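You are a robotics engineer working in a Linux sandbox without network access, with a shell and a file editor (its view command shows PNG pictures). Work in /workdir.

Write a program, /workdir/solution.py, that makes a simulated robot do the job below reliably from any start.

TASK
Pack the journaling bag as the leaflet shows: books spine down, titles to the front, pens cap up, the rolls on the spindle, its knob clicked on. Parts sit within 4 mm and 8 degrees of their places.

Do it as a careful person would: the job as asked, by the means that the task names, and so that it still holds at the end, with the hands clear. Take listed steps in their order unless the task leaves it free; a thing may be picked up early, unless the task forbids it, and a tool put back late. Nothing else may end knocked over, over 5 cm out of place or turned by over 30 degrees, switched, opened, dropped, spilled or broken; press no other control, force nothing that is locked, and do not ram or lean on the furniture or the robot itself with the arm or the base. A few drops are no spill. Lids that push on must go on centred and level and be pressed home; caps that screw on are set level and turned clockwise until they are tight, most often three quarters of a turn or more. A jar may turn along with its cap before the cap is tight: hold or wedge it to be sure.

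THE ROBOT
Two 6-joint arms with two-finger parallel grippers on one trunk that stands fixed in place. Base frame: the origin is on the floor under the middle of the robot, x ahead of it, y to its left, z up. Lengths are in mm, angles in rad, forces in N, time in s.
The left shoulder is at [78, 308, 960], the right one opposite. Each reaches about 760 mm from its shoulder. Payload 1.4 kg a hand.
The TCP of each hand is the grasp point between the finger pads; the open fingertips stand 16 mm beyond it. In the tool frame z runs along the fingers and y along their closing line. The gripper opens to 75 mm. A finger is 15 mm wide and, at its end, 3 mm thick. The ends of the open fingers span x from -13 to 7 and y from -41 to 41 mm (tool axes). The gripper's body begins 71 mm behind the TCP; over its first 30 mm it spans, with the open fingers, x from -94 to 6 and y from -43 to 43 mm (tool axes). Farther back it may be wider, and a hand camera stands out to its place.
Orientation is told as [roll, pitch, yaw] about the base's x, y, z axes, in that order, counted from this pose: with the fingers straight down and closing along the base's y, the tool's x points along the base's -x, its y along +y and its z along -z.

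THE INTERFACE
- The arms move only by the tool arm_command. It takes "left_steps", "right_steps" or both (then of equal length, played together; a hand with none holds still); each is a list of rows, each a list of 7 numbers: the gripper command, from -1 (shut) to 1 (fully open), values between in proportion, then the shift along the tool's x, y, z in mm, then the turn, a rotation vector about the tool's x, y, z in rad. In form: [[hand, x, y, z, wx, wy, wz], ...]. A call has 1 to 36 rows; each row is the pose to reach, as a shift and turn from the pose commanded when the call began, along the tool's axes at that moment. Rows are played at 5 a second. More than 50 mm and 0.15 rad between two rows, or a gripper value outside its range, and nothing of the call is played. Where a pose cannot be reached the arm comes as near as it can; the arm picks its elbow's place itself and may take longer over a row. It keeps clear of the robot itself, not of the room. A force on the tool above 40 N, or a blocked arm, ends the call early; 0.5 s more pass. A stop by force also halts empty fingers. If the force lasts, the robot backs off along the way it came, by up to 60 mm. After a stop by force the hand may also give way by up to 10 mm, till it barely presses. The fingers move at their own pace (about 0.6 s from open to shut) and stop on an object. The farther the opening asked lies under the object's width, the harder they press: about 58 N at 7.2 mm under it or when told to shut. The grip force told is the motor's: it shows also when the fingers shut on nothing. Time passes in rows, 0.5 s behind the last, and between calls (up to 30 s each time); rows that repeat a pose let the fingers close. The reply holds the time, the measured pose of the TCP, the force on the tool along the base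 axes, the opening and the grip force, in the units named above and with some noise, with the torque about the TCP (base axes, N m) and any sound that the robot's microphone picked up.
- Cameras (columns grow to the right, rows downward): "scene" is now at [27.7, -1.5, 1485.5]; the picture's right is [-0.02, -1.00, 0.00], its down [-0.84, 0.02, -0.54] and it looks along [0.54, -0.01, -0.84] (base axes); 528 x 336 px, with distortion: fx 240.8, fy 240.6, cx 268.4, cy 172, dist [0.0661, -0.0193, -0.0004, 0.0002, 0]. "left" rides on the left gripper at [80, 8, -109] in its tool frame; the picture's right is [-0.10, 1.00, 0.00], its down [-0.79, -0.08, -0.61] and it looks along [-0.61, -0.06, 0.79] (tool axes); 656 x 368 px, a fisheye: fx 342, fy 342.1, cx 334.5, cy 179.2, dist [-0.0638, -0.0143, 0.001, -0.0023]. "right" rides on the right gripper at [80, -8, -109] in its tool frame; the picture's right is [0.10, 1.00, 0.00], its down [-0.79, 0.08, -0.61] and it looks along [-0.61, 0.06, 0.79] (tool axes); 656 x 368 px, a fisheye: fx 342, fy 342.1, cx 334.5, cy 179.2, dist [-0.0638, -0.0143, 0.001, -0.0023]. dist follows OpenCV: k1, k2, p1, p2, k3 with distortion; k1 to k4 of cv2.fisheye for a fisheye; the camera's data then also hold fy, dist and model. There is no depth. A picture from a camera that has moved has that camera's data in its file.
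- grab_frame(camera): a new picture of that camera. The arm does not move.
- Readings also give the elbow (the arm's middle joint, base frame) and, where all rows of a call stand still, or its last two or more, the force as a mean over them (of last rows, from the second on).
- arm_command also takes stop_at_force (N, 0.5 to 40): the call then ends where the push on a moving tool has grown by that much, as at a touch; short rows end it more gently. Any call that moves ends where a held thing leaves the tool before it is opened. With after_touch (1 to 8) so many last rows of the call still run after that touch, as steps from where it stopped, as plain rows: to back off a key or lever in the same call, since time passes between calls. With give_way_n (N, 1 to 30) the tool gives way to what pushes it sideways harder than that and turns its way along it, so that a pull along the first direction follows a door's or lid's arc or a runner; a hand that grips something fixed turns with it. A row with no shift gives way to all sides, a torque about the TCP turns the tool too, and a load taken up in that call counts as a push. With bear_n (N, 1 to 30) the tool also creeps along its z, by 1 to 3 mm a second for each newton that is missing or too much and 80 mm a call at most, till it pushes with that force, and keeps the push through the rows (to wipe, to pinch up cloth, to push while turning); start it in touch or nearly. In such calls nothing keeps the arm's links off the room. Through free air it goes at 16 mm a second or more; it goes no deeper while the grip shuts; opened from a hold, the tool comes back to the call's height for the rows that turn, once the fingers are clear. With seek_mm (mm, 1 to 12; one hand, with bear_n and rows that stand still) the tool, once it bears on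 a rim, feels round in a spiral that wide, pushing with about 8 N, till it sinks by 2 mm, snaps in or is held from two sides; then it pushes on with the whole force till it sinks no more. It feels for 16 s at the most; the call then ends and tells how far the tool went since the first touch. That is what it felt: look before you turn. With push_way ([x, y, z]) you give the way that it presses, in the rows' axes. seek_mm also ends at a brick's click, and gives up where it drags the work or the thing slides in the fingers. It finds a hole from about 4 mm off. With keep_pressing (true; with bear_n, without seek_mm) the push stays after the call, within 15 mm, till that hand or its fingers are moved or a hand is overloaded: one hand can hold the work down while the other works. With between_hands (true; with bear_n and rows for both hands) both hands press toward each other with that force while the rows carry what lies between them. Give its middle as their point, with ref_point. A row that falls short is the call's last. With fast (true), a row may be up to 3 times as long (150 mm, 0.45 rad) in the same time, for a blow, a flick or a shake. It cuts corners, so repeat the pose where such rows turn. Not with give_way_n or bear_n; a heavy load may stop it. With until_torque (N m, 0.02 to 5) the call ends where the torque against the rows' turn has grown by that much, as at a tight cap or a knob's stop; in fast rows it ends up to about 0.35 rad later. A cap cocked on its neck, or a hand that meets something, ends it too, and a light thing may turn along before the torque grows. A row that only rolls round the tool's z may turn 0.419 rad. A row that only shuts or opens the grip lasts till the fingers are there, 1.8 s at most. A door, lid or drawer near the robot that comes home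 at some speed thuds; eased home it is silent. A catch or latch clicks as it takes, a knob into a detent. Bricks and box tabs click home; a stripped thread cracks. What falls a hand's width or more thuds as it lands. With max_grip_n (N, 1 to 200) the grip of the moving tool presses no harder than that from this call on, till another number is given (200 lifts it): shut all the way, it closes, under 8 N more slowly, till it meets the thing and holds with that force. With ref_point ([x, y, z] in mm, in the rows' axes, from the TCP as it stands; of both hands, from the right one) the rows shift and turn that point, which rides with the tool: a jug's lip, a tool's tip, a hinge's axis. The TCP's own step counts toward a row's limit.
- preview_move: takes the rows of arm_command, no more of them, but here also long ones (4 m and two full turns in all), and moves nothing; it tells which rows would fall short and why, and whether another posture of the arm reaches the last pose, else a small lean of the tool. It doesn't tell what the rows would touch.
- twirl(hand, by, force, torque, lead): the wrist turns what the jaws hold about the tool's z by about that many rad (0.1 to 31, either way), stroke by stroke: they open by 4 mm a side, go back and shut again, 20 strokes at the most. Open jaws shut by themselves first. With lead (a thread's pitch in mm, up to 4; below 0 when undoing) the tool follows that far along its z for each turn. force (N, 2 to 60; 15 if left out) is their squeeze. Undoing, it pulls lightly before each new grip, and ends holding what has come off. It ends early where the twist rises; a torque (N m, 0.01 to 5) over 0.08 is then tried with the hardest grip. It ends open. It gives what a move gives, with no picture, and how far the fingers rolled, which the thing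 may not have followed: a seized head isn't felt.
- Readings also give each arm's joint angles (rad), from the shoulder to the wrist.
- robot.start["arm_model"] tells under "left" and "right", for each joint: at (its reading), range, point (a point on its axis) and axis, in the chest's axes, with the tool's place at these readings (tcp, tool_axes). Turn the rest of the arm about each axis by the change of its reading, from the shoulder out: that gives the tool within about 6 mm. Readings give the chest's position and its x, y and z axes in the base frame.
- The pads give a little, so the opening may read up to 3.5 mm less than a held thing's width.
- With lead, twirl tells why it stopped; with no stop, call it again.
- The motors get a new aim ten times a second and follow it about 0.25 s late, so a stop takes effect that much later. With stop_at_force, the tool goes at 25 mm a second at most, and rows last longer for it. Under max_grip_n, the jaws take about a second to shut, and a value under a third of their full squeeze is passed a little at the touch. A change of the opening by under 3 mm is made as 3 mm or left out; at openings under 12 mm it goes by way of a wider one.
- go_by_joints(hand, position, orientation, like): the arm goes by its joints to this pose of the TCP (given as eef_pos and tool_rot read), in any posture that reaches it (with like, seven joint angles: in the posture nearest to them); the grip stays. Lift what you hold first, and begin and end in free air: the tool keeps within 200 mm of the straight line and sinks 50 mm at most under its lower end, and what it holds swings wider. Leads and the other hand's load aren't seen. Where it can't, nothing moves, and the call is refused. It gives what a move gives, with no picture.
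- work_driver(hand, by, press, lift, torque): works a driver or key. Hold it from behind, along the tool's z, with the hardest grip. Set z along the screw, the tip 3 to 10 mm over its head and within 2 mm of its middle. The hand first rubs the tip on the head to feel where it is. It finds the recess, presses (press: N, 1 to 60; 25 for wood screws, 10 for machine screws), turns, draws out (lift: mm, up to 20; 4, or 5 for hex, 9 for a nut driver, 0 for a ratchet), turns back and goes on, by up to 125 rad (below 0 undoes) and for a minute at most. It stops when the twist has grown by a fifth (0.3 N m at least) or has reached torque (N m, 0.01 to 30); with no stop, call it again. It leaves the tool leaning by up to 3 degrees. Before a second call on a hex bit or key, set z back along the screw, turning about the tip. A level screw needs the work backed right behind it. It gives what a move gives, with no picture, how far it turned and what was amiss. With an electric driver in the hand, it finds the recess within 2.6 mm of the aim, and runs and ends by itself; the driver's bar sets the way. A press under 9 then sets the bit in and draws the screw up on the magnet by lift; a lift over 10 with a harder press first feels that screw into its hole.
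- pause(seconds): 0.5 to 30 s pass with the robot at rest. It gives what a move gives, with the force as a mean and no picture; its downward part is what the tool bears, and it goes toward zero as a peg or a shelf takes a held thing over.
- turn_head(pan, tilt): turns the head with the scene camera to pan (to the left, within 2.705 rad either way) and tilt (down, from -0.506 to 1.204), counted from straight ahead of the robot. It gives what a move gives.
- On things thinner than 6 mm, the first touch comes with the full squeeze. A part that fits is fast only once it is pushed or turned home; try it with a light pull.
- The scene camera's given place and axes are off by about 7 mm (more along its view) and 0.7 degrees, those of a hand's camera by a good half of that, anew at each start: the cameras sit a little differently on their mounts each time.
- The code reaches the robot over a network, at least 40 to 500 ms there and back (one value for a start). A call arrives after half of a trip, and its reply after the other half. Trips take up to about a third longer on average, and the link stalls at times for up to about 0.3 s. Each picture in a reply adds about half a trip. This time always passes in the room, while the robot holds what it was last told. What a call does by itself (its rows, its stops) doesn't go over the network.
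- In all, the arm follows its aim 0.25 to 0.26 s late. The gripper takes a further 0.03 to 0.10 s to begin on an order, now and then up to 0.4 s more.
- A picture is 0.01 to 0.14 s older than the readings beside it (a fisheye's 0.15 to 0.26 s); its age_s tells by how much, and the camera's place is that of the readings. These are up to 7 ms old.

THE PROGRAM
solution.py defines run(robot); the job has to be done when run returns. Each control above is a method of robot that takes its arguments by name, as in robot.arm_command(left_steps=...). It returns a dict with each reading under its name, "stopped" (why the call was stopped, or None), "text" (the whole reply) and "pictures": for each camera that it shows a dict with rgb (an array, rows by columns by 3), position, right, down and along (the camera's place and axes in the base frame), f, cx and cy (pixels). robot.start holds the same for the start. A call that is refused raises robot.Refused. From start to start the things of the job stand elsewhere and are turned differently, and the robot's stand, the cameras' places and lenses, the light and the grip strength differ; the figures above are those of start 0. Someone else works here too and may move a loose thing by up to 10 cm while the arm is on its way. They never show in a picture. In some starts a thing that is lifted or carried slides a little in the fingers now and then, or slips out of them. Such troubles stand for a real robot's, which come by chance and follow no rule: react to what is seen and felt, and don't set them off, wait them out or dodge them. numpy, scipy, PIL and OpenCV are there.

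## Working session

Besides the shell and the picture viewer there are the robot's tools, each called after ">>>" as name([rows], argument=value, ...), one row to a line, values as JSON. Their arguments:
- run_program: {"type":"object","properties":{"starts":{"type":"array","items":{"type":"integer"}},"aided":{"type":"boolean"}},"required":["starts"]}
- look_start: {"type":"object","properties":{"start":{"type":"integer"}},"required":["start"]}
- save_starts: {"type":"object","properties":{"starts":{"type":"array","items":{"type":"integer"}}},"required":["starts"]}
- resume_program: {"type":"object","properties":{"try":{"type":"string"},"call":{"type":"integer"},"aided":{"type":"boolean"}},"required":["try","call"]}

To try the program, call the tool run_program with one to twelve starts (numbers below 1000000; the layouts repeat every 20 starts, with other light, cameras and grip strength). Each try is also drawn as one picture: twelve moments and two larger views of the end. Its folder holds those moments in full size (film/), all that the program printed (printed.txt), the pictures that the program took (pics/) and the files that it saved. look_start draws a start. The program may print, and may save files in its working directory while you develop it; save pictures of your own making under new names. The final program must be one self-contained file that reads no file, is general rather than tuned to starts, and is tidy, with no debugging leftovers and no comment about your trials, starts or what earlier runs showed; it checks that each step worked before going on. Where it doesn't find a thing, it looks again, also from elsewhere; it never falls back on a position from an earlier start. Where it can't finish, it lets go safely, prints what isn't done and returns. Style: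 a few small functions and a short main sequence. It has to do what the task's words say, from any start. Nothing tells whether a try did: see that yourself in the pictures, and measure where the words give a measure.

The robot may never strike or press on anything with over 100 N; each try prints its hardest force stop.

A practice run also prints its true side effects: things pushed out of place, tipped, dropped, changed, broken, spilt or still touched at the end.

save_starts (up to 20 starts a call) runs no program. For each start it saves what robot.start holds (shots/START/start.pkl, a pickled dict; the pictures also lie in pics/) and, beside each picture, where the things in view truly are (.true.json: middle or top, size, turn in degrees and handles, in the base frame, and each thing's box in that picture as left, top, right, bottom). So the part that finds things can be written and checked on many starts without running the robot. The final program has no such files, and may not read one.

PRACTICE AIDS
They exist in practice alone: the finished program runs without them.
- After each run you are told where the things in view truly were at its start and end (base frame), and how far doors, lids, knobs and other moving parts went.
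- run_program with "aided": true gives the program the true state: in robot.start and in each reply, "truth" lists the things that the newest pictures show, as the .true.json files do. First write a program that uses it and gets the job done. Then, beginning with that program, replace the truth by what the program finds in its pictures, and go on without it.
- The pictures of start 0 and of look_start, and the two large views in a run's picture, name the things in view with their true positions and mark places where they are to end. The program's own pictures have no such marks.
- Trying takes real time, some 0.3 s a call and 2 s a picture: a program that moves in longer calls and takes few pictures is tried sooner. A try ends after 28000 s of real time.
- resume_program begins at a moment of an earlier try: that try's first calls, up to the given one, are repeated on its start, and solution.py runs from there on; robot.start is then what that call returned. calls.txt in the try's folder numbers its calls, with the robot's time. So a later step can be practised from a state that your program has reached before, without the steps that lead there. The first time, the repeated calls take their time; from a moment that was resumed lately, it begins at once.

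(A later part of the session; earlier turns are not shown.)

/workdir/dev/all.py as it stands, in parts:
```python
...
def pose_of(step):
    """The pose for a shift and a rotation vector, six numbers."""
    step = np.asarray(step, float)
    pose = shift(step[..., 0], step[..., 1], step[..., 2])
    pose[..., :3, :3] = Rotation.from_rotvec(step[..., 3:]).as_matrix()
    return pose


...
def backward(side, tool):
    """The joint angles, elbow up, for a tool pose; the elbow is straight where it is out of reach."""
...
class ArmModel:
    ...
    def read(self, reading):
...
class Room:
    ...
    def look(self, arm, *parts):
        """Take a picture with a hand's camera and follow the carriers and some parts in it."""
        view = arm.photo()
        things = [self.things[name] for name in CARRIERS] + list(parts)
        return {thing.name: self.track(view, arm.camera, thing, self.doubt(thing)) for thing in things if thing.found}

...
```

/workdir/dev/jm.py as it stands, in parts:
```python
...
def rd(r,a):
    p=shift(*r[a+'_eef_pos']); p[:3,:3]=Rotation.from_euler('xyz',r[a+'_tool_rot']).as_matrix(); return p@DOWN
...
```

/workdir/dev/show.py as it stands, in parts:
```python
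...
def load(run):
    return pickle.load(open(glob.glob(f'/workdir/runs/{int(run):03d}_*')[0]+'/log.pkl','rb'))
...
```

```bash
cd /workdir; cat > dev/tr.py <<'E'
import re,sys
def show(s,part,only='no'):
    t=open(f'/workdir/runs/{RUN}_start{s}/notes.txt').read()
    for m in re.finditer(r'(look[^\n]*)\n\[(\d+)\] TRIAL (.{5,6}) (\d+) (\d+) (OK|no) \n(.*)\n(.*)\n(.*)\n(.*)',t):
        if m[3].startswith(part) and (only is None or m[6]==only):
            f=lambda l:(lambda v:'(%.1f %.1f %.1f|%.0f %.0f)'%(*v[:3],v[3],v[4]))([float(x) for x in re.findall(r'-?\d+\.\d*',l)])
            print(s,m[2],m[3],m[4],m[5],m[6],*[f(m[k]) for k in (7,8,9,10)],m[1].split(':')[-1])
RUN='015'
show(34,'pocket',None); show(29,'ruler',None)
for s in (28,30,31,32): show(s,'ruler'); show(s,'red')
for s in (32,29): show(s,'eras'); show(s,'paste')
E
python dev/tr.py; grep -n -E "look" runs/015_start35/notes.txt | sed -n '13,50p' | cut -c1-100 | sed -E 's/^[0-9]+://'
```

```text
34 100 pocket 0 5 OK (1.0 2.5 6.8|3 -0) (1.1 2.5 -0.9|4 -1) (-0.3 -0.7 -7.3|3 -0) (2.2 -0.0 -6.0|1 -0) 0.40/764/0.2
34 106 pocket 7 7 no (-6.4 -6.2 1.9|2 1) (-3.5 -6.0 1.4|3 0) (-3.3 -7.0 0.7|4 -1) (-3.7 -8.2 -0.3|-0 0) 0.39/766/0.2
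34 112 pocket 13 7 no (-3.2 -6.8 0.8|2 0) (-3.1 -6.3 0.5|2 -0) (-5.1 -5.4 0.5|5 -1) (-1.3 -9.1 -1.1|-1 -0) 0.39/764/0.3
34 118 pocket 7 4 no (-3.5 -6.3 -0.2|1 -0) (-4.0 -5.5 -0.3|2 0) (-4.5 -5.8 0.0|5 0) (-2.8 -7.8 -2.0|-0 0) 0.42/748/0.3
34 124 pocket 13 4 no (-0.1 -5.6 -1.7|1 -1) (-2.0 -5.4 -1.9|2 -0) (-4.5 -3.7 -1.9|6 -0) (-1.9 -7.7 -3.7|-0 1) 0.42/774/0.2
34 130 pocket 12 5 no (-2.5 -4.9 -2.3|2 0) (-3.2 -4.5 -2.5|3 0) (-4.9 -3.3 -2.3|5 -0) (-1.7 -7.2 -4.6|-1 0) 0.41/773/0.5
34 136 pocket 12 5 no (-2.0 -3.9 -0.1|2 0) (-2.4 -3.4 -1.0|3 -0) (-3.8 -3.4 0.4|5 -1) (-2.2 -5.5 -2.4|0 0) 0.41/772/0.1
34 142 pocket 12 5 no (-1.8 -4.2 -1.6|1 -0) (-2.3 -3.8 -2.3|3 -0) (-4.3 -3.0 -1.9|6 -0) (-0.6 -6.7 -3.2|-0 -0) 0.43/765/0.1
34 148 pocket 12 5 no (-2.0 -4.2 -2.1|2 -0) (-2.9 -3.6 -2.4|3 0) (-4.7 -2.4 -2.1|6 -0) (-2.2 -6.0 -4.1|0 1) 0.42/765/0.1
29 232 ruler 7 7 OK (-1.7 0.6 7.7|8 6) (-2.9 1.4 -5.3|8 6) (-0.4 -0.3 -5.0|9 7) (-2.0 0.9 -14.1|0 0) 0.34/262/2.2
29 238 ruler 7 4 OK (0.2 3.7 10.8|8 6) (-3.2 0.6 -3.0|8 6) (-0.2 -1.3 -0.8|9 7) (-2.0 1.5 -9.6|0 0) 0.32/271/0.2
29 244 ruler 0 5 no (4.7 2.1 16.8|8 10) (-1.5 4.7 6.9|9 6) (-2.2 5.1 7.2|9 7) (-4.2 6.2 6.2|2 1) 0.47/311/3.7
29 250 ruler 13 7 no (-0.4 0.4 8.4|8 6) (-1.0 1.1 3.4|8 6) (1.4 1.5 3.2|10 8) (-2.0 1.3 4.4|1 1) 0.43/332/0.6
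29 256 ruler 13 4 no (2.2 -0.1 4.6|8 6) (-0.4 1.4 3.4|8 6) (1.7 1.2 3.4|10 8) (-1.7 0.7 4.5|1 1) 0.42/320/0.1
29 262 ruler 12 5 no (-0.4 1.8 9.4|8 6) (-0.7 2.3 7.3|8 6) (-1.3 0.1 4.1|10 8) (-4.4 0.3 5.3|1 1) 0.48/327/0.2
29 268 ruler 12 5 no (-0.9 2.5 9.6|8 6) (-2.7 2.6 7.0|8 6) (-1.1 2.7 7.3|10 8) (-5.1 3.3 6.6|2 2) 0.48/327/0.1
29 274 ruler 12 5 no (-0.5 1.4 9.7|8 6) (-1.7 1.2 3.8|8 6) (-0.1 1.7 3.6|10 8) (-3.2 1.5 4.9|1 1) 0.48/324/0.1
29 280 ruler 12 5 no (-0.5 1.7 10.0|8 6) (-1.7 2.4 7.1|8 7) (-1.3 0.4 3.8|10 8) (-4.9 0.4 5.0|1 1) 0.47/324/0.0
28 221 ruler 7 4 no (-2.4 2.6 10.6|8 6) (-1.5 3.0 -0.8|8 6) (1.7 1.3 -0.4|9 7) (1.9 1.6 -3.0|1 0) 0.41/268/0.1
28 239 ruler 0 5 no (-5.5 2.6 8.5|8 6) (-0.1 4.7 -0.6|8 6) (0.3 5.1 0.1|9 6) (1.0 5.3 -2.8|1 0) 0.42/264/0.1
28 262 red pe 7 7 no (-5.0 2.5 10.0|1 11) (-5.9 2.3 -0.5|0 12) (-2.4 3.9 -1.0|1 13) (-2.7 4.5 -1.9|1 1) 0.48/292/0.1
28 268 red pe 13 4 no (-4.9 -0.9 7.2|0 11) (-3.1 -0.3 -1.9|0 12) (7.5 -2.0 -0.8|-0 12) (8.1 0.0 -1.7|0 -0) 0.48/297/0.1
30 222 ruler 13 4 no (-0.8 -0.0 10.0|8 6) (-2.8 4.3 -0.5|9 6) (3.0 -1.4 -0.1|10 7) (2.7 -0.6 -1.9|0 0) 0.42/313/0.0
30 240 ruler 0 5 no (-3.8 2.8 10.7|8 6) (-2.0 3.5 -1.1|8 6) (-1.5 3.5 -0.7|9 6) (-0.9 3.6 -1.9|1 1) 0.47/315/0.0
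30 287 red pe 13 4 no (-2.7 -1.8 8.7|0 11) (-2.9 -0.7 -0.9|0 12) (5.2 -0.5 0.1|0 13) (3.8 0.1 -0.4|-0 0) 0.54/348/0.1
31 232 ruler 0 5 no (-3.3 1.6 9.7|8 6) (-3.3 5.0 -0.4|8 7) (-3.1 5.3 0.4|9 7) (-2.1 6.7 -1.6|2 1) 0.47/304/0.1
31 238 ruler 13 7 no (-2.8 1.6 6.6|8 6) (-1.4 5.2 -0.7|8 6) (-0.5 4.7 0.5|10 8) (-0.3 6.3 -1.8|1 0) 0.46/303/0.1
31 250 ruler 7 7 no (-3.6 1.3 8.2|8 6) (-2.0 2.6 -0.5|8 6) (-1.5 2.5 0.6|10 8) (-1.0 3.9 -1.3|1 1) 0.48/304/0.1
31 279 red pe 13 4 no (-2.3 -0.9 6.9|-0 11) (-1.9 1.6 -1.0|0 12) (6.4 -0.5 -0.8|0 13) (4.9 0.6 -1.8|0 0) 0.48/370/0.2
32 237 ruler 7 7 no (-1.2 0.6 8.3|8 6) (-3.8 0.8 -2.3|8 7) (-2.3 1.4 -2.2|9 8) (-3.8 0.8 -1.5|1 1) 0.49/282/0.0
32 249 ruler 13 7 no (-0.8 0.1 6.9|8 6) (-2.5 3.2 0.2|8 6) (-1.9 -1.6 1.1|10 8) (-3.6 -1.4 -1.1|1 1) 0.47/282/0.0
32 278 red pe 13 4 no (-4.1 1.4 13.6|0 12) (-3.3 0.5 0.5|0 12) (10.0 1.1 -1.1|0 12) (7.0 2.8 -2.0|1 -0) 0.46/360/0.2
32 284 red pe 7 7 no (-2.1 -1.2 7.7|-0 11) (-2.5 0.4 -2.1|0 12) (-0.7 1.3 -2.3|0 13) (-1.0 0.8 -2.4|0 1) 0.46/362/0.1
32 296 red pe 0 5 no (-1.1 -1.0 7.8|1 11) (-3.7 1.9 -0.4|0 12) (-3.1 2.2 -1.2|1 12) (-1.1 5.2 -1.6|1 1) 0.43/366/0.1
32 155 eraser 7 4 no (-0.8 -3.2 8.7|-8 8) (-2.5 -0.4 2.5|-8 9) (1.3 5.9 1.8|-7 9) (-0.3 3.8 -1.3|1 1) 0.34/149/0.0
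29 166 eraser 0 5 no (1.7 -9.8 9.0|-18 -8) (1.3 0.3 -0.8|-8 -8) (1.3 0.7 -1.0|-8 -8) (1.4 2.3 -3.1|0 -0) 0.49/192/2.4
29 191 paste  13 4 no (-0.6 1.8 10.0|8 8) (-2.2 3.2 -3.1|8 8) (1.9 -1.4 0.1|10 9) (0.6 -2.6 -2.1|0 -0) 0.41/335/0.2
[48] look l rack:0.44/321/0.9 ticket:0.37/705/0.8
[50] look l rack:0.45/487/0.9 ticket:0.41/1101/0.7
[54] look l bag:0.59/1932/1.2 rack:0.39/340/0.4 block:0.28/100/0.0 ticket:0.49/810/1.7
[56] look l bag:0.58/2359/1.0 rack:0.39/357/0.2 block:0.29/93/0.2 ticket:0.52/824/0.8
[62] look l bag:0.58/2344/0.6 rack:0.39/366/0.3 block:0.28/95/0.1 ticket:0.53/814/0.3
[68] look l bag:0.57/2285/0.5 rack:0.40/344/0.3 block:0.28/101/0.2 ticket:0.51/818/0.1
[74] look l bag:0.58/2339/0.4 rack:0.40/353/0.3 block:0.27/93/0.2 ticket:0.53/817/0.1
[80] look l bag:0.58/2311/0.3 rack:0.39/348/0.2 block:0.30/100/0.2 ticket:0.51/819/0.1
[87] look l bag:0.56/2580/0.6 rack:0.41/361/0.2 block:0.26/108/0.2 ticket:0.56/702/2.1
[89] look l rack:0.50/489/0.9 pocket:0.30/689/1.4
[91] look l rack:0.51/718/0.5 pocket:0.33/802/0.6
[95] look l bag:0.50/894/1.1 rack:0.58/280/0.6 pocket:0.46/689/2.0
[97] look l bag:0.53/1298/1.9 rack:0.56/463/0.4 block:0.35/80/0.3 pocket:0.46/658/0.3
[103] look l bag:0.54/1725/2.5 rack:0.54/414/0.5 block:0.33/94/0.6 pocket:0.44/717/0.5
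[109] look l bag:0.40/2525/3.6 rack:0.59/520/2.0 block:0.24/158/1.4 pocket:0.54/575/0.3
[115] look l bag:0.41/2547/0.5 rack:0.57/631/2.5 block:0.25/162/1.2 pocket:0.52/582/0.6
[121] look l bag:0.42/2523/0.6 rack:0.60/657/1.3 block:0.25/148/0.2 pocket:0.52/577/0.4
[128] look l bag:0.42/2271/0.3 rack:0.49/716/2.5 block:0.18/133/0.6 pocket:0.45/576/1.2
[130] look l bag:0.37/949/2.0 block:0.51/844/2.7 eraser:0.49/234/0.5
[132] look l bag:0.37/611/1.9 block:0.38/1028/2.1 eraser:0.52/246/0.7
[136] look l bag:0.31/2506/1.4 block:0.47/236/1.2 eraser:0.38/220/0.2
[138] look l bag:0.34/2605/2.4 block:0.47/185/0.3 eraser:0.46/230/0.9
[144] look l bag:0.59/2523/0.3 rack:0.48/66/2.3 block:0.49/184/0.6 eraser:0.43/231/0.1
[150] look l bag:0.53/2580/1.6 rack:0.57/154/1.3 block:0.51/89/0.5 eraser:0.29/155/0.1
[156] look l bag:0.53/2635/1.8 rack:0.58/154/0.7 block:0.47/92/0.4 eraser:0.28/154/0.0
[162] look l bag:0.53/2734/1.8 rack:0.51/66/0.4 block:0.49/84/0.4 eraser:0.34/182/0.0
[169] look l bag:0.51/2358/2.4 rack:0.50/155/0.1 block:0.45/92/0.4 eraser:0.40/180/1.2
[173] look r bag:0.44/327/3.0 block:0.49/1075/2.2 paste :0.51/189/0.4
[175] look r bag:0.42/160/0.8 block:0.47/1147/1.0 paste :0.44/271/0.1
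[179] look r bag:0.47/2956/0.1 rack:0.50/455/0.4 paste :0.37/268/1.3
[181] look r bag:0.47/3092/1.3 rack:0.48/599/0.3 paste :0.43/283/0.2
[187] look r bag:0.47/3072/0.9 rack:0.49/579/0.2 paste :0.42/283/0.1
[193] look r bag:0.46/3117/0.7 rack:0.49/577/0.2 paste :0.41/283/0.1
[199] look r bag:0.46/3066/0.9 rack:0.49/594/0.2 paste :0.39/283/0.1
[205] look r bag:0.46/3073/0.5 rack:0.49/584/0.2 paste :0.39/283/0.1
[212] look r bag:0.44/2955/1.3 rack:0.47/574/0.2 paste :0.55/141/2.1
[214] look r bag:0.41/1135/1.2 rack:0.49/73/0.7 block:0.49/322/1.1 ruler:0.42/222/0.3
[216] look r bag:0.47/568/1.6 block:0.47/647/0.6 ruler:0.20/239/0.1
```

```bash
cd /workdir/dev; cat > t.py <<'E'
# t.py run start from to : commanded against read joints
from jm import *
D=pickle.load(open(f'/workdir/runs/{int(sys.argv[1]):03d}_start{sys.argv[2]}/log.pkl','rb'))
cmd={a:rd(D['start'],a) for a in ('left','right')}
np.set_printoptions(precision=2)
for i,(w,k,r) in enumerate(D['log'],1):
    if w!='arm_command': continue
    a='left' if 'left_steps' in k else 'right'; s=1 if a=='right' else -1
    rows=cmd[a]@pose_of(np.array(k[a+'_steps'])[:,1:]); cmd[a]=rows[-1]; q=backward(s,rows); got=backward(s,rd(r,a))
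    lag=(q[-1]-got)*1e3
    if int(sys.argv[3])<=i<=int(sys.argv[4]): print(i,a[0],len(rows),'cmd',q[-1,:5],'lag',lag.round().astype(int),'pos',np.round(r[a+'_eef_pos']).astype(int),'d',(cmd[a]-rd(r,a))[:3,3].round().astype(int),'F',np.round(r[a+'_force']).astype(int))
    if r['stopped']: cmd[a]=rd(r,a)
E
python t.py 15 35 94 114 | sed 's/  */ /g'; python t.py 15 34 94 108| sed 's/  */ /g'; sed -i "s/^show(34.*/show(35,'pocket',None)/; /^for s in/d" tr.py; python tr.py
```

```text
94 l 21 cmd [0.54 0.91 0.56 1.25 1.82] lag [ 4 12 -21 -1 -3 -1] pos [524 38 972] d [ 2 -4 0] F [ 0 1 -1]
96 l 21 cmd [0.51 1. 0.58 1.18 1.77] lag [ -3 16 52 -104 -14 1] pos [527 40 939] d [ 13 -8 -18] F [-1 0 8]
98 l 18 cmd [0.51 1. 0.75 1.02 1.76] lag [ 1 21 33 -64 -5 10] pos [538 33 899] d [ 5 -5 -18] F [-2 1 6]
99 l 12 cmd [0.52 0.89 0.94 0.93 1.77] lag [ 11 14 32 -17 19 11] pos [535 36 899] d [ -5 -1 -16] F [3 0 7]
100 l 10 cmd [0.54 1.19 0.47 1.21 1.81] lag [ 0 32 98 -84 -16 9] pos [540 28 898] d [ -2 -2 -42] F [-3 1 11]
101 l 15 cmd [0.54 1.2 0.47 1.34 1.81] lag [ -1 67 52 70 -20 4] pos [538 29 897] d [-30 14 -50] F [-2 1 9]
102 l 7 cmd [0.51 1.08 0.65 1.21 1.75] lag [ -6 32 56 43 -37 -5] pos [539 32 898] d [-23 10 -34] F [ 1 -2 9]
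104 l 8 cmd [0.51 1.03 0.75 1.15 1.74] lag [ 0 37 67 41 -27 -3] pos [539 35 898] d [-27 10 -40] F [ 2 0 10]
105 l 9 cmd [0.52 0.96 0.9 1.08 1.75] lag [ 9 46 49 76 -12 -5] pos [535 36 897] d [-33 11 -41] F [ 4 -1 9]
106 l 9 cmd [0.54 1.2 0.49 1.31 1.8 ] lag [ 4 36 2 80 -8 1] pos [532 31 859] d [-22 9 -20] F [-3 0 2]
107 l 17 cmd [0.54 1.23 0.49 1.46 1.8 ] lag [ 3 44 34 199 -12 -7] pos [531 32 858] d [-54 28 -29] F [ 4 -1 5]
108 l 11 cmd [0.51 1.06 0.65 1.33 1.75] lag [ -2 -32 38 92 -24 -15] pos [516 44 863] d [-26 12 5] F [ 4 -2 -1]
110 l 21 cmd [0.46 1.08 0.55 1.35 1.7 ] lag [ -7 -21 10 22 13 -25] pos [515 59 878] d [-3 9 8] F [ 1 -2 -2]
111 l 9 cmd [0.46 0.97 0.76 1.24 1.71] lag [ 1 -20 17 43 26 -18] pos [512 60 878] d [-10 10 4] F [ 3 -3 -1]
112 l 21 cmd [0.49 1.26 0.47 1.53 1.76] lag [ -3 81 31 142 22 -18] pos [512 56 864] d [-42 29 -40] F [ 1 -2 10]
113 l 7 cmd [0.49 1.18 0.47 1.53 1.76] lag [ -3 7 33 135 16 -27] pos [511 57 866] d [-34 24 -8] F [ 0 -1 -1]
114 l 6 cmd [0.46 1.23 0.5 1.53 1.72] lag [-14 62 33 147 11 -41] pos [510 60 864] d [-41 32 -31] F [-1 -2 6]
94 l 14 cmd [0.55 0.86 0.6 1.31 1.24] lag [ 4 -31 17 -24 6 9] pos [490 14 971] d [ 1 -2 12] F [ 3 -2 0]
96 l 17 cmd [0.57 0.92 0.75 1.16 1.27] lag [ 6 -28 2 -11 5 6] pos [496 6 900] d [ 2 -4 14] F [ 4 -2 0]
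98 l 7 cmd [0.57 0.91 0.82 1.1 1.27] lag [ 6 -18 1 -15 1 -8] pos [495 6 893] d [ 3 -5 9] F [ 2 -1 0]
99 l 5 cmd [0.57 0.89 0.87 1.07 1.27] lag [ 6 -29 6 -15 4 -3] pos [492 6 886] d [ 2 -4 14] F [ 4 -2 0]
100 l 9 cmd [0.55 1.05 0.6 1.24 1.23] lag [ -3 -12 16 -23 -12 -6] pos [500 6 888] d [ 3 -2 3] F [-2 0 -2]
101 l 14 cmd [0.54 1.2 0.44 1.42 1.23] lag [-2 -7 40 47 -4 -5] pos [500 8 863] d [-15 10 -7] F [ 2 -2 1]
102 l 10 cmd [0.57 0.92 0.79 1.19 1.27] lag [ 6 -31 15 6 8 6] pos [489 11 896] d [-4 0 11] F [ 4 -2 1]
104 l 11 cmd [0.57 0.91 0.85 1.11 1.28] lag [ 5 -10 20 -28 5 0] pos [487 9 895] d [ 1 -3 0] F [3 0 2]
105 l 9 cmd [0.57 0.84 0.97 1.05 1.27] lag [ 3 -8 15 3 1 8] pos [485 11 894] d [-5 1 -1] F [ 3 -2 3]
106 l 8 cmd [0.55 1.07 0.61 1.27 1.23] lag [ 1 40 -20 -1 -1 -5] pos [492 11 894] d [ 1 -1 -14] F [-4 2 2]
107 l 14 cmd [0.54 1.2 0.45 1.44 1.23] lag [ 3 45 64 18 19 -1] pos [493 11 892] d [-17 12 -38] F [-1 1 7]
108 l 9 cmd [0.57 0.95 0.81 1.17 1.28] lag [ 9 2 40 -4 27 5] pos [488 9 894] d [ -7 4 -13] F [3 0 3]
35 100 pocket 13 4 no (6.0 -7.0 39.4|3 1) (-3.7 5.2 -1.0|5 1) (-4.4 5.3 -0.5|7 3) (-7.7 2.8 -2.3|1 2) 0.46/658/0.3
35 106 pocket 7 4 OK (-5.0 3.9 -0.6|3 1) (-5.7 3.9 -0.6|4 1) (-3.4 3.7 -1.3|6 2) (4.8 -4.1 -40.2|-1 -2) 0.44/717/0.5
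35 112 pocket 7 7 OK (31.0 -2.1 -36.0|-1 -2) (35.0 -13.3 -21.4|1 -6) (36.4 -12.9 -20.7|2 -5) (37.6 -18.6 -34.8|-2 -6) 0.54/575/0.3
35 118 pocket 13 7 OK (34.2 -2.9 -33.1|-1 -7) (34.3 -9.5 -31.0|1 -6) (35.2 -16.1 -32.8|2 -5) (34.2 -20.4 -32.2|-3 -7) 0.52/582/0.6
35 124 pocket 0 5 OK (34.5 -2.6 -31.6|-2 -8) (28.2 -5.1 -16.9|2 -5) (28.0 -5.3 -16.6|2 -4) (26.9 -7.5 -17.3|-1 -5) 0.52/577/0.4
```

```bash
cd /workdir; ls; ls src dev runs; wc -l src/*.py
```

```text
dev
pics
runs
shots
solution.py
src
start0
v
dev:
all.py
ba_bag.py
bag.pkl
base0.py
build.sh
e1.py
e2.py
e3.py
fake.py
feas.py
feas2.py
fit_all.py
fit_finger.py
hook.py
jm.py
lib.py
lm.py
mont.py
poses.txt
replay0.py
replay10.py
shapefit.py
show.py
t.py
t2.py
t3.py
t4.py
t5.py
t6.py
t7.py
t8.py
t9.py
tr.py
txt.py
ws.py

runs:
002_start1
003_start0
004_start0
005_start5
006_start5
007_start13
008_start13
009_start13
010_start13
011_start13
012_start0
012_start15
012_start7
013_start13
014_start20
014_start21
014_start22
014_start23
014_start24
014_start25
014_start26
014_start27
015_start28
015_start29
015_start30
015_start31
015_start32
015_start34
015_start35

src:
p1_geometry.py
p2_solids.py
p3_things.py
p4_belief.py
p5_vision.py
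p6_arms.py
p7_paths.py
p8_room.py
p9_job.py
  117 src/p1_geometry.py
  126 src/p2_solids.py
  117 src/p3_things.py
  151 src/p4_belief.py
  211 src/p5_vision.py
  103 src/p6_arms.py
  176 src/p7_paths.py
  118 src/p8_room.py
   89 src/p9_job.py
 1208 total
```

```bash
cd /workdir; cat src/p1_geometry.py src/p2_solids.py src/p3_things.py
```

```text
"""Pack the journaling bag as its leaflet shows.

Every thing is a small model of convex solids. The models' outlines are fitted to the camera
pictures, and one Kalman filter keeps the places of the things together with the errors of the
arms and cameras. Each part is looked at, gripped, measured in the hand, set into its place and
looked at again. Lengths are in mm, angles in rad; poses are 4 x 4 matrices.
"""
import functools
import itertools
from dataclasses import dataclass

import cv2
import numpy as np
from scipy.spatial import ConvexHull, cKDTree
from scipy.spatial.transform import Rotation

TABLE_Z = 750.0
DOWN = np.diag([-1.0, 1.0, -1.0, 1.0])      # the tool's axes with the fingers straight down
inverse = np.linalg.inv


# ---------------------------------------------------------------- poses and kinematics

def shift(x=0.0, y=0.0, z=0.0):
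    x, y, z = np.broadcast_arrays(x, y, z)
    pose = np.tile(np.eye(4), x.shape + (1, 1))
    pose[..., :3, 3] = np.stack([x, y, z], -1)
    return pose


def spin(axis, angle):
    """The turn about the x (0), y (1) or z (2) axis."""
    angle = np.asarray(angle, float)
    pose = np.tile(np.eye(4), angle.shape + (1, 1))
    i, j = (axis + 1) % 3, (axis + 2) % 3
    pose[..., i, i] = pose[..., j, j] = np.cos(angle)
    pose[..., j, i], pose[..., i, j] = np.sin(angle), -np.sin(angle)
    return pose


def pose_of(step):
    """The pose for a shift and a rotation vector, six numbers."""
    step = np.asarray(step, float)
    pose = shift(step[..., 0], step[..., 1], step[..., 2])
    pose[..., :3, :3] = Rotation.from_rotvec(step[..., 3:]).as_matrix()
    return pose


def step_of(pose):
    return np.concatenate([pose[..., :3, 3], Rotation.from_matrix(pose[..., :3, :3]).as_rotvec()], -1)


def apply(pose, points):
    return np.asarray(points, float) @ np.swapaxes(pose[..., :3, :3], -1, -2) + pose[..., None, :3, 3]


def skew(v):
    return np.cross(np.eye(3), np.asarray(v)[..., None, :])


def adjoint(pose):
    """Carries a small step in the pose's own frame over into the frame it is given in."""
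    turn = pose[:3, :3]
    return np.block([[turn, skew(pose[:3, 3]) @ turn], [np.zeros((3, 3)), turn]])


def unit(v):
    return v / (np.linalg.norm(v, axis=-1, keepdims=True) + 1e-12)


def heading(pose):
    return np.arctan2(pose[..., 1, 0], pose[..., 0, 0])


def on_table(x, y, yaw):
    return shift(x, y, TABLE_Z) @ spin(2, yaw)


SHOULDER, UPPER_ARM, FOREARM, WRIST = 20.0, 264.0, (245.0, 60.0), 74.0
WRIST_IN_TOOL = np.array([-44.0, 0.0, -166.3])


def arm_base(side):
    return shift(60.0, -300.0 * side, 960.0)


def link_frames(side, q):
    """Shoulder, elbow, wrist and tool frames for six joint angles; side is 1 for the right arm."""
    q = np.moveaxis(np.asarray(q, float), -1, 0)
    shoulder = arm_base(side) @ spin(2, side * q[0]) @ shift(SHOULDER) @ spin(1, q[1])
    elbow = shoulder @ shift(z=UPPER_ARM) @ spin(1, q[2] - np.pi / 2)
    wrist = elbow @ shift(FOREARM[0], 0, FOREARM[1]) @ spin(1, q[3] - np.pi / 2)
    tool = (wrist @ shift(z=-WRIST) @ spin(0, side * (np.pi / 2 - q[4])) @ spin(2, -side * q[5])
            @ DOWN @ shift(*-WRIST_IN_TOOL))
    return shoulder, elbow, wrist, tool


def forward(side, q):
    return link_frames(side, q)[-1]


def backward(side, tool):
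    """The joint angles, elbow up, for a tool pose; the elbow is straight where it is out of reach."""
    tool = inverse(arm_base(side)) @ tool
    wrist = apply(tool, [WRIST_IN_TOOL])[..., 0, :]
    azimuth = np.arctan2(wrist[..., 1], wrist[..., 0])
    turn = spin(2, -azimuth) @ tool @ DOWN
    pitch = np.arctan2(turn[..., 0, 2], turn[..., 2, 2])
    out = np.hypot(wrist[..., 0], wrist[..., 1]) - SHOULDER + WRIST * np.sin(pitch)
    up = wrist[..., 2] + WRIST * np.cos(pitch)
    fore = np.hypot(*FOREARM)
    bend = np.arccos(np.clip((out ** 2 + up ** 2 - UPPER_ARM ** 2 - fore ** 2) / (2 * UPPER_ARM * fore), -1, 1))
    shoulder = np.arctan2(out, up) - np.arctan2(fore * np.sin(bend), UPPER_ARM + fore * np.cos(bend))
    elbow = bend + np.arctan2(FOREARM[1], FOREARM[0])
    return np.stack([side * azimuth, shoulder, elbow, pitch - shoulder - elbow + np.pi,
                     np.pi / 2 + side * np.arcsin(np.clip(turn[..., 1, 2], -1, 1)),
                     -side * np.arctan2(turn[..., 1, 0], turn[..., 1, 1])], -1)


# ---------------------------------------------------------------- solids and shapes

def box(length, width, low, high, x=0.0, y=0.0):
    return np.array(list(itertools.product((x - length / 2, x + length / 2), (y - width / 2, y + width / 2),
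                                           (low, high))))


def drum(diameter, low, high, x=0.0, y=0.0):
    angle = np.linspace(0, 2 * np.pi, 24, endpoint=False)
    ring = np.c_[np.cos(angle), np.sin(angle)] * diameter * 0.503 + (x, y)
    return np.vstack([np.c_[ring, np.full(24, z)] for z in (low, high)])


def hull(*corner_sets):
    return np.vstack(corner_sets)


class Solid:
    """A convex body of one colour, less the convex holes that are cut out of it."""

    def __init__(self, corners, colour, *holes):
        self.colour, self.holes = np.array(colour, float), holes
        body = ConvexHull(corners)
        self.corners, self.triangles = body.points[body.vertices], body.points[body.simplices]
        self.low, self.high, self.round = corners.min(0), corners.max(0), len(self.corners) > 24
        self.centre = (self.low + self.high) / 2
        self.radius = np.linalg.norm(corners - self.centre, axis=1).max()
        self.planes, face = np.unique(body.equations.round(5) + 0.0, axis=0, return_inverse=True)
        face = face.ravel()
        i, k = np.nonzero(face[:, None] < face[body.neighbors])
        start, end = self.triangles[i, (k + 1) % 3], self.triangles[i, (k + 2) % 3]
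        counts = np.ceil(np.linalg.norm(end - start, axis=1) / 1.5).astype(int)
        edge = np.repeat(np.arange(len(i)), counts)
        share = np.concatenate([(np.arange(n) + 0.5) / n for n in counts])[:, None]
        run = (end - start)[edge]
        sides = self.planes[face[i], :3], self.planes[face[body.neighbors[i, k]], :3]
        # Each row: a point on an edge, the piece of edge it stands for, the normals of the two faces.
        self.edges = np.stack([start[edge] + share * run, run / counts[edge, None], sides[0][edge], sides[1][edge]], 1)

    def span(self, eye, rays):
        """Where rays enter and leave the body, and the normals of the faces there."""
        slope = rays @ self.planes[:, :3].T + 1e-12
        reach = -(self.planes @ np.append(eye, 1)) / slope
        enter, leave = np.where(slope < 0, reach, 0), np.where(slope > 0, reach, np.inf)
        return enter.max(1), leave.min(1), self.planes[enter.argmax(1), :3], self.planes[leave.argmin(1), :3]

    def cast(self, eye, rays):
        """Distance, colour and normal of what the rays hit."""
        depth, leave, normal, _ = self.span(eye, rays)
        colour = np.tile(self.colour, (len(rays), 1))
        for hole in self.holes:
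            near = np.flatnonzero(toward(hole, eye, rays))
            first, last, _, wall = hole.span(eye, rays[near])
            inside = (first <= depth[near]) & (depth[near] < last)
            near = near[inside]
            depth[near], colour[near], normal[near] = last[inside], hole.colour, -wall[inside]
        return np.where(depth < leave, depth, np.inf), colour, normal

    def moved(self, pose):
        return Solid(apply(pose, self.corners), self.colour, *[hole.moved(pose) for hole in self.holes])

    def outside(self, points):
        """How far points lie outside the body; less than zero within it."""
        return (points @ self.planes[:, :3].T + self.planes[:, 3]).max(1)

    def skin(self, gap):
        """Points all over the surface, about `gap` apart."""
        points = []
        for a, b, c in self.triangles:
            n = int(np.linalg.norm([a - b, b - c, c - a], axis=1).max() / gap * 1.5) + 1
            i, j = np.triu_indices(n + 1)
            points.append(a + np.outer(i, b - a) / n + np.outer(n - j, c - a) / n)
        points = np.vstack(points)
        points = points[np.unique((points / gap).round(), axis=0, return_index=True)[1]]
        for hole in self.holes:
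            points = points[hole.outside(points) > 0]
        return points


def toward(body, eye, rays):
    """Which rays pass through the sphere round a solid or shape."""
    offset = body.centre - eye
    room = offset @ offset - body.radius ** 2
    return rays @ offset > (np.sqrt(room) if room > 0 else -np.inf)


class Shape:
    """A set of solids in one frame."""

    def __init__(self, *solids):
        self.solids = solids
        corners = np.vstack([solid.corners for solid in solids])
        self.low, self.high, self.round = corners.min(0), corners.max(0), all(solid.round for solid in solids)
        self.centre = (self.low + self.high) / 2
        self.radius = np.linalg.norm(corners - self.centre, axis=1).max()
        mouths = [hole.edges[hole.edges[:, 0, 2] > hole.corners[:, 2].max() - 1e-3] for solid in solids for hole in solid.holes]
        self.edges = np.vstack([solid.edges for solid in solids] + mouths)
        self.mouth = np.arange(len(self.edges)) >= len(self.edges) - sum(map(len, mouths))

    def skin(self):
        return np.vstack([solid.skin(2.5) for solid in self.solids])

    def contours(self, eye):
        """The edges that may show from a place: the solids' outlines and the mouths of their holes."""
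        facing = np.einsum('nij,nj->ni', self.edges[:, 2:], eye - self.edges[:, 0]) > 0
        return self.edges[(facing[:, 0] != facing[:, 1]) | self.mouth, :2]


def cast(scene, eye, rays):
    """Distance and colour of what rays hit first: the table, or one of the scene's shapes at their poses."""
    depth = np.minimum((TABLE_Z - 2 - eye[2]) / np.minimum(rays[:, 2], -1e-6), 3000.0)
    colour = np.tile(TABLE_COLOUR, (len(rays), 1))
    for shape, pose in scene:
        own_eye, own_rays = (eye - pose[:3, 3]) @ pose[:3, :3], rays @ pose[:3, :3]
        passing = np.flatnonzero(toward(shape, own_eye, own_rays))
        for solid in shape.solids if len(passing) else ():
            near = passing[toward(solid, own_eye, own_rays[passing])]
            if len(near):
                distance, paint, normal = solid.cast(own_eye, own_rays[near])
                hit = distance < depth[near]
                light = 0.78 + 0.22 * normal[hit] @ pose[2, :3]
                depth[near[hit]], colour[near[hit]] = distance[hit], paint[hit] * light[:, None]
    return depth, colour


# ---------------------------------------------------------------- what the things look like

TABLE_COLOUR = np.array([98.0, 71.0, 59.0])
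WHITE, CREAM, WOOD, LEATHER = (215, 212, 208), (205, 198, 170), (185, 138, 85), (160, 128, 92)
FELT, CANVAS, SHADE, STEEL = (118, 126, 114), (190, 188, 180), (30, 32, 28), (66, 68, 74)
DECK_Z, RIM_Z, RACK_Z, BLOCK_Z = 55.0, 83.3, 28.0, 36.0      # heights; the deck is the top of the bag's insert
SPINDLE = (85.0, 32.0)
# Cuts through a finger: z, x of its far edge, y of its inner and outer face.
FINGER = [(16, -6, 0.3, 3.3), (-9, -25, 0.3, 7.4), (-50, -64, 3.6, 24), (-63, -64, 4.6, 24)]

# name: length, thickness, height, colour, y of its slot in the bag, y of its slot in the rack
BOOKS = {'ticket album': (125, 10, 80, (140, 105, 165), -0.8, -57), 'pocket diary': (140, 12, 92, (205, 115, 65), 16.7, -19),
         'sketchbook': (148, 14, 105, (45, 120, 120), 36.0, 19), 'travel journal': (160, 16, 120, (100, 75, 65), 57.3, 57)}
ROLLS = {'teal roll': (35, 135, 130), 'cream roll': (205, 195, 155), 'black roll': (45, 43, 43)}
# name: colour, place in the block; in the bag they stand in this order from the left
PENS = {'red pen': ((185, 45, 48), (0, 23)), 'orange pen': ((200, 105, 35), (-52, 69)), 'green pen': ((65, 150, 75), (52, -23)),
        'blue pen': ((35, 75, 175), (0, 69)), 'purple pen': ((120, 65, 165), (52, 23))}
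# The bag's holes. name: x, y, depth, and the diameter or the length and width
HOLES = {**{name: (-45, book[4], 40, book[0] + 3, book[1] + 2) for name, book in BOOKS.items()},
         'eraser': (-99.8, -53.8, 22, 24, 13.8), 'correction roller': (-40, -53.8, 22, 31.8, 17.8),
         'peg stamp': (22, -53.8, 22, 19.7, 19.7), 'ink pad': (85.8, -53.8, 22, 37.8, 18.7),
         'paste stick': (101.8, -20.9, 35, 21.3), 'ruler': (52, -27.9, 45, 27.5, 5.1),
         **{name: (-110 + 30 * i, -27.9, 45, 13.5) for i, name in enumerate(PENS)}}


def bag_shape():
    holes = [Solid((drum if len(size) == 1 else box)(*size, DECK_Z - depth, DECK_Z + 0.01, x, y), SHADE)
             for x, y, depth, *size in HOLES.values()]
    rim = [apply(shift(x, y, RIM_Z) @ spin(axis, np.pi / 2), drum(5.2, -half, half))
           for x, y, axis, half in ((0, -72.5, 1, 132), (0, 72.5, 1, 132), (-132.5, 0, 0, 72), (132.5, 0, 0, 72))]
    return Shape(Solid(box(266, 146.4, 0, RIM_Z), CANVAS, Solid(box(261.2, 141, 3, RIM_Z + 0.01), CANVAS)),
                 Solid(box(261.2, 141, 3, DECK_Z), FELT, *holes), *[Solid(rod, LEATHER) for rod in rim],
                 Solid(hull(drum(27.6, DECK_Z, 98.3, *SPINDLE), drum(22.5, 98.3, 101, *SPINDLE)), (215, 170, 115)),
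                 Solid(hull(drum(7.8, 101, 109.5, *SPINDLE), drum(5.5, 109.5, 111, *SPINDLE)), (215, 170, 115)),
                 Solid(box(44, 0.6, 40, 66, 0, -73.5), (125, 62, 32)))


def rack_shape():
    slots = [Solid(box(length + 4, width + 3, 6, RACK_Z + 0.01, 0, y), (50, 38, 25)) for length, width, _, _, _, y in BOOKS.values()]
    return Shape(Solid(box(180, 150, 0, RACK_Z), WOOD, *slots))


def block_shape():
    pockets = [drum(14.7, 6, BLOCK_Z + 0.01, *at) for _, at in PENS.values()] + [drum(22.3, 18, BLOCK_Z + 0.01, 0, -23)]
    pockets += [box(length, width, 18, BLOCK_Z + 0.01, x, y) for length, width, x, y in (
        (28, 6, -52, 23), (24, 14, -52, -69), (32, 18, -52, -23), (20, 20, 0, -69), (38, 19, 52, -69))]
    return Shape(Solid(box(160, 175, 0, BLOCK_Z), WOOD, *[Solid(pocket, (70, 55, 40)) for pocket in pockets]))


def book_shape(length, width, height, colour):
    covers = [Solid(box(length, 1.5, 0, height, 0, side * (width - 1.5) / 2), colour) for side in (-1, 1)]
    return Shape(*covers, Solid(box(length, width - 3, 0, 2), colour),
                 Solid(box(length - 4.5, width - 3, 2, height - 3.5), CREAM),
                 Solid(box(length + 0.4, width + 0.4, height - 16, height - 11), (55, 52, 50)),
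                 Solid(box(22, 0.3, height * 0.2, height * 0.76, -length * 0.22, -width / 2), CREAM))


def roll_shape(colour):
    return Shape(Solid(drum(41, 0, 15), colour, Solid(drum(33, -0.01, 15.01), CREAM)),
                 Solid(drum(33, 0, 15), CREAM, Solid(drum(30, -0.01, 15.01), (130, 125, 112))))


def pen_shape(colour):
    return Shape(Solid(drum(12, 0, 88), WHITE), Solid(drum(12.2, 61, 67), colour),
                 Solid(hull(drum(12.7, 88, 133), drum(9.5, 133, 135)), colour))


@functools.lru_cache(maxsize=8)
def gripper_shape(side, opening):
    """The fingers and the palm in the tool's axes; side is 1 for the right hand."""
    solids = [Solid(box(100, 100, -101, -70, -44), STEEL), Solid(box(86, 59, -70, -63, -37, -side * (opening / 2 - 5.5)), STEEL)]
    for way in (-1, 1):
        cuts = [[(x, way * (y + opening / 2), z) for x in (6, far) for y in faces] for z, far, *faces in FINGER]
        solids += [Solid(hull(lower, upper), STEEL) for lower, upper in zip(cuts, cuts[1:])]
    return Shape(*solids)


def part_shapes():
    shapes = {name: book_shape(*book[:4]) for name, book in BOOKS.items()}
    shapes.update({name: roll_shape(colour) for name, colour in ROLLS.items()})
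    shapes.update({name: pen_shape(colour) for name, (colour, _) in PENS.items()})
    return shapes | {
        'knob': Shape(Solid(drum(37, 0, 3.5), (100, 68, 48)), Solid(drum(17.5, 3.5, 18), (108, 66, 42))),
        'paste stick': Shape(Solid(drum(20, 0, 12.4), WHITE), Solid(drum(19.2, 12.4, 60.2), (70, 130, 60)),
                             Solid(hull(drum(19.7, 60.2, 84), drum(18, 84, 85)), WHITE)),
        'eraser': Shape(Solid(box(21.6, 11.6, 0, 42), (35, 70, 140)), Solid(box(20.4, 10.8, 42, 60), WHITE)),
        'correction roller': Shape(Solid(box(29, 15, 0, 51), (205, 165, 25)),
                                   Solid(hull(box(25, 11.5, 51, 52), box(8, 11.5, 71, 72)), WHITE)),
        'peg stamp': Shape(Solid(box(18, 18, 0, 60), (205, 160, 105)), Solid(drum(12, 60, 60.6), (135, 50, 42))),
        'ink pad': Shape(Solid(box(35.4, 16.4, 0, 54), (185, 48, 42)), Solid(box(26, 16.8, 23, 46), WHITE)),
        'ruler': Shape(Solid(box(25.6, 3.6, 0, 150), (215, 200, 150)))}


def homes():
    """Where the parts that come in the rack or the block stand in it."""
    places = {name: ('rack', shift(0, book[5], 6)) for name, book in BOOKS.items()}
    places.update({name: ('block', shift(*at, 6)) for name, (_, at) in PENS.items()})
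    return places | {'ruler': ('block', shift(-52, 23, 6)), 'paste stick': ('block', shift(0, -23, 18)),
                     'eraser': ('block', shift(-52, -69, 18))}


@dataclass
class Place:
    """Where a part belongs in the bag, how deep it goes in there, and in how many turns it looks the same."""
    pose: np.ndarray
    depth: float
    turns: int


def leaflet():
    """The parts' places, in the order of the leaflet's steps."""
    alike = dict.fromkeys([*PENS, 'paste stick'], 24) | {'correction roller': 2, 'ink pad': 2, 'peg stamp': 4}
    sunk = [(name, Place(shift(x, y, DECK_Z - depth), depth, alike.get(name, 1))) for name, (x, y, depth, *_) in HOLES.items()]
    stacked = [(name, Place(shift(*SPINDLE, DECK_Z + 15 * i), 45 - 15 * i, 24)) for i, name in enumerate(ROLLS)]
    return dict(sunk[:len(BOOKS)] + stacked + [('knob', Place(shift(*SPINDLE, 101), 10, 24))] + sunk[len(BOOKS):])
```

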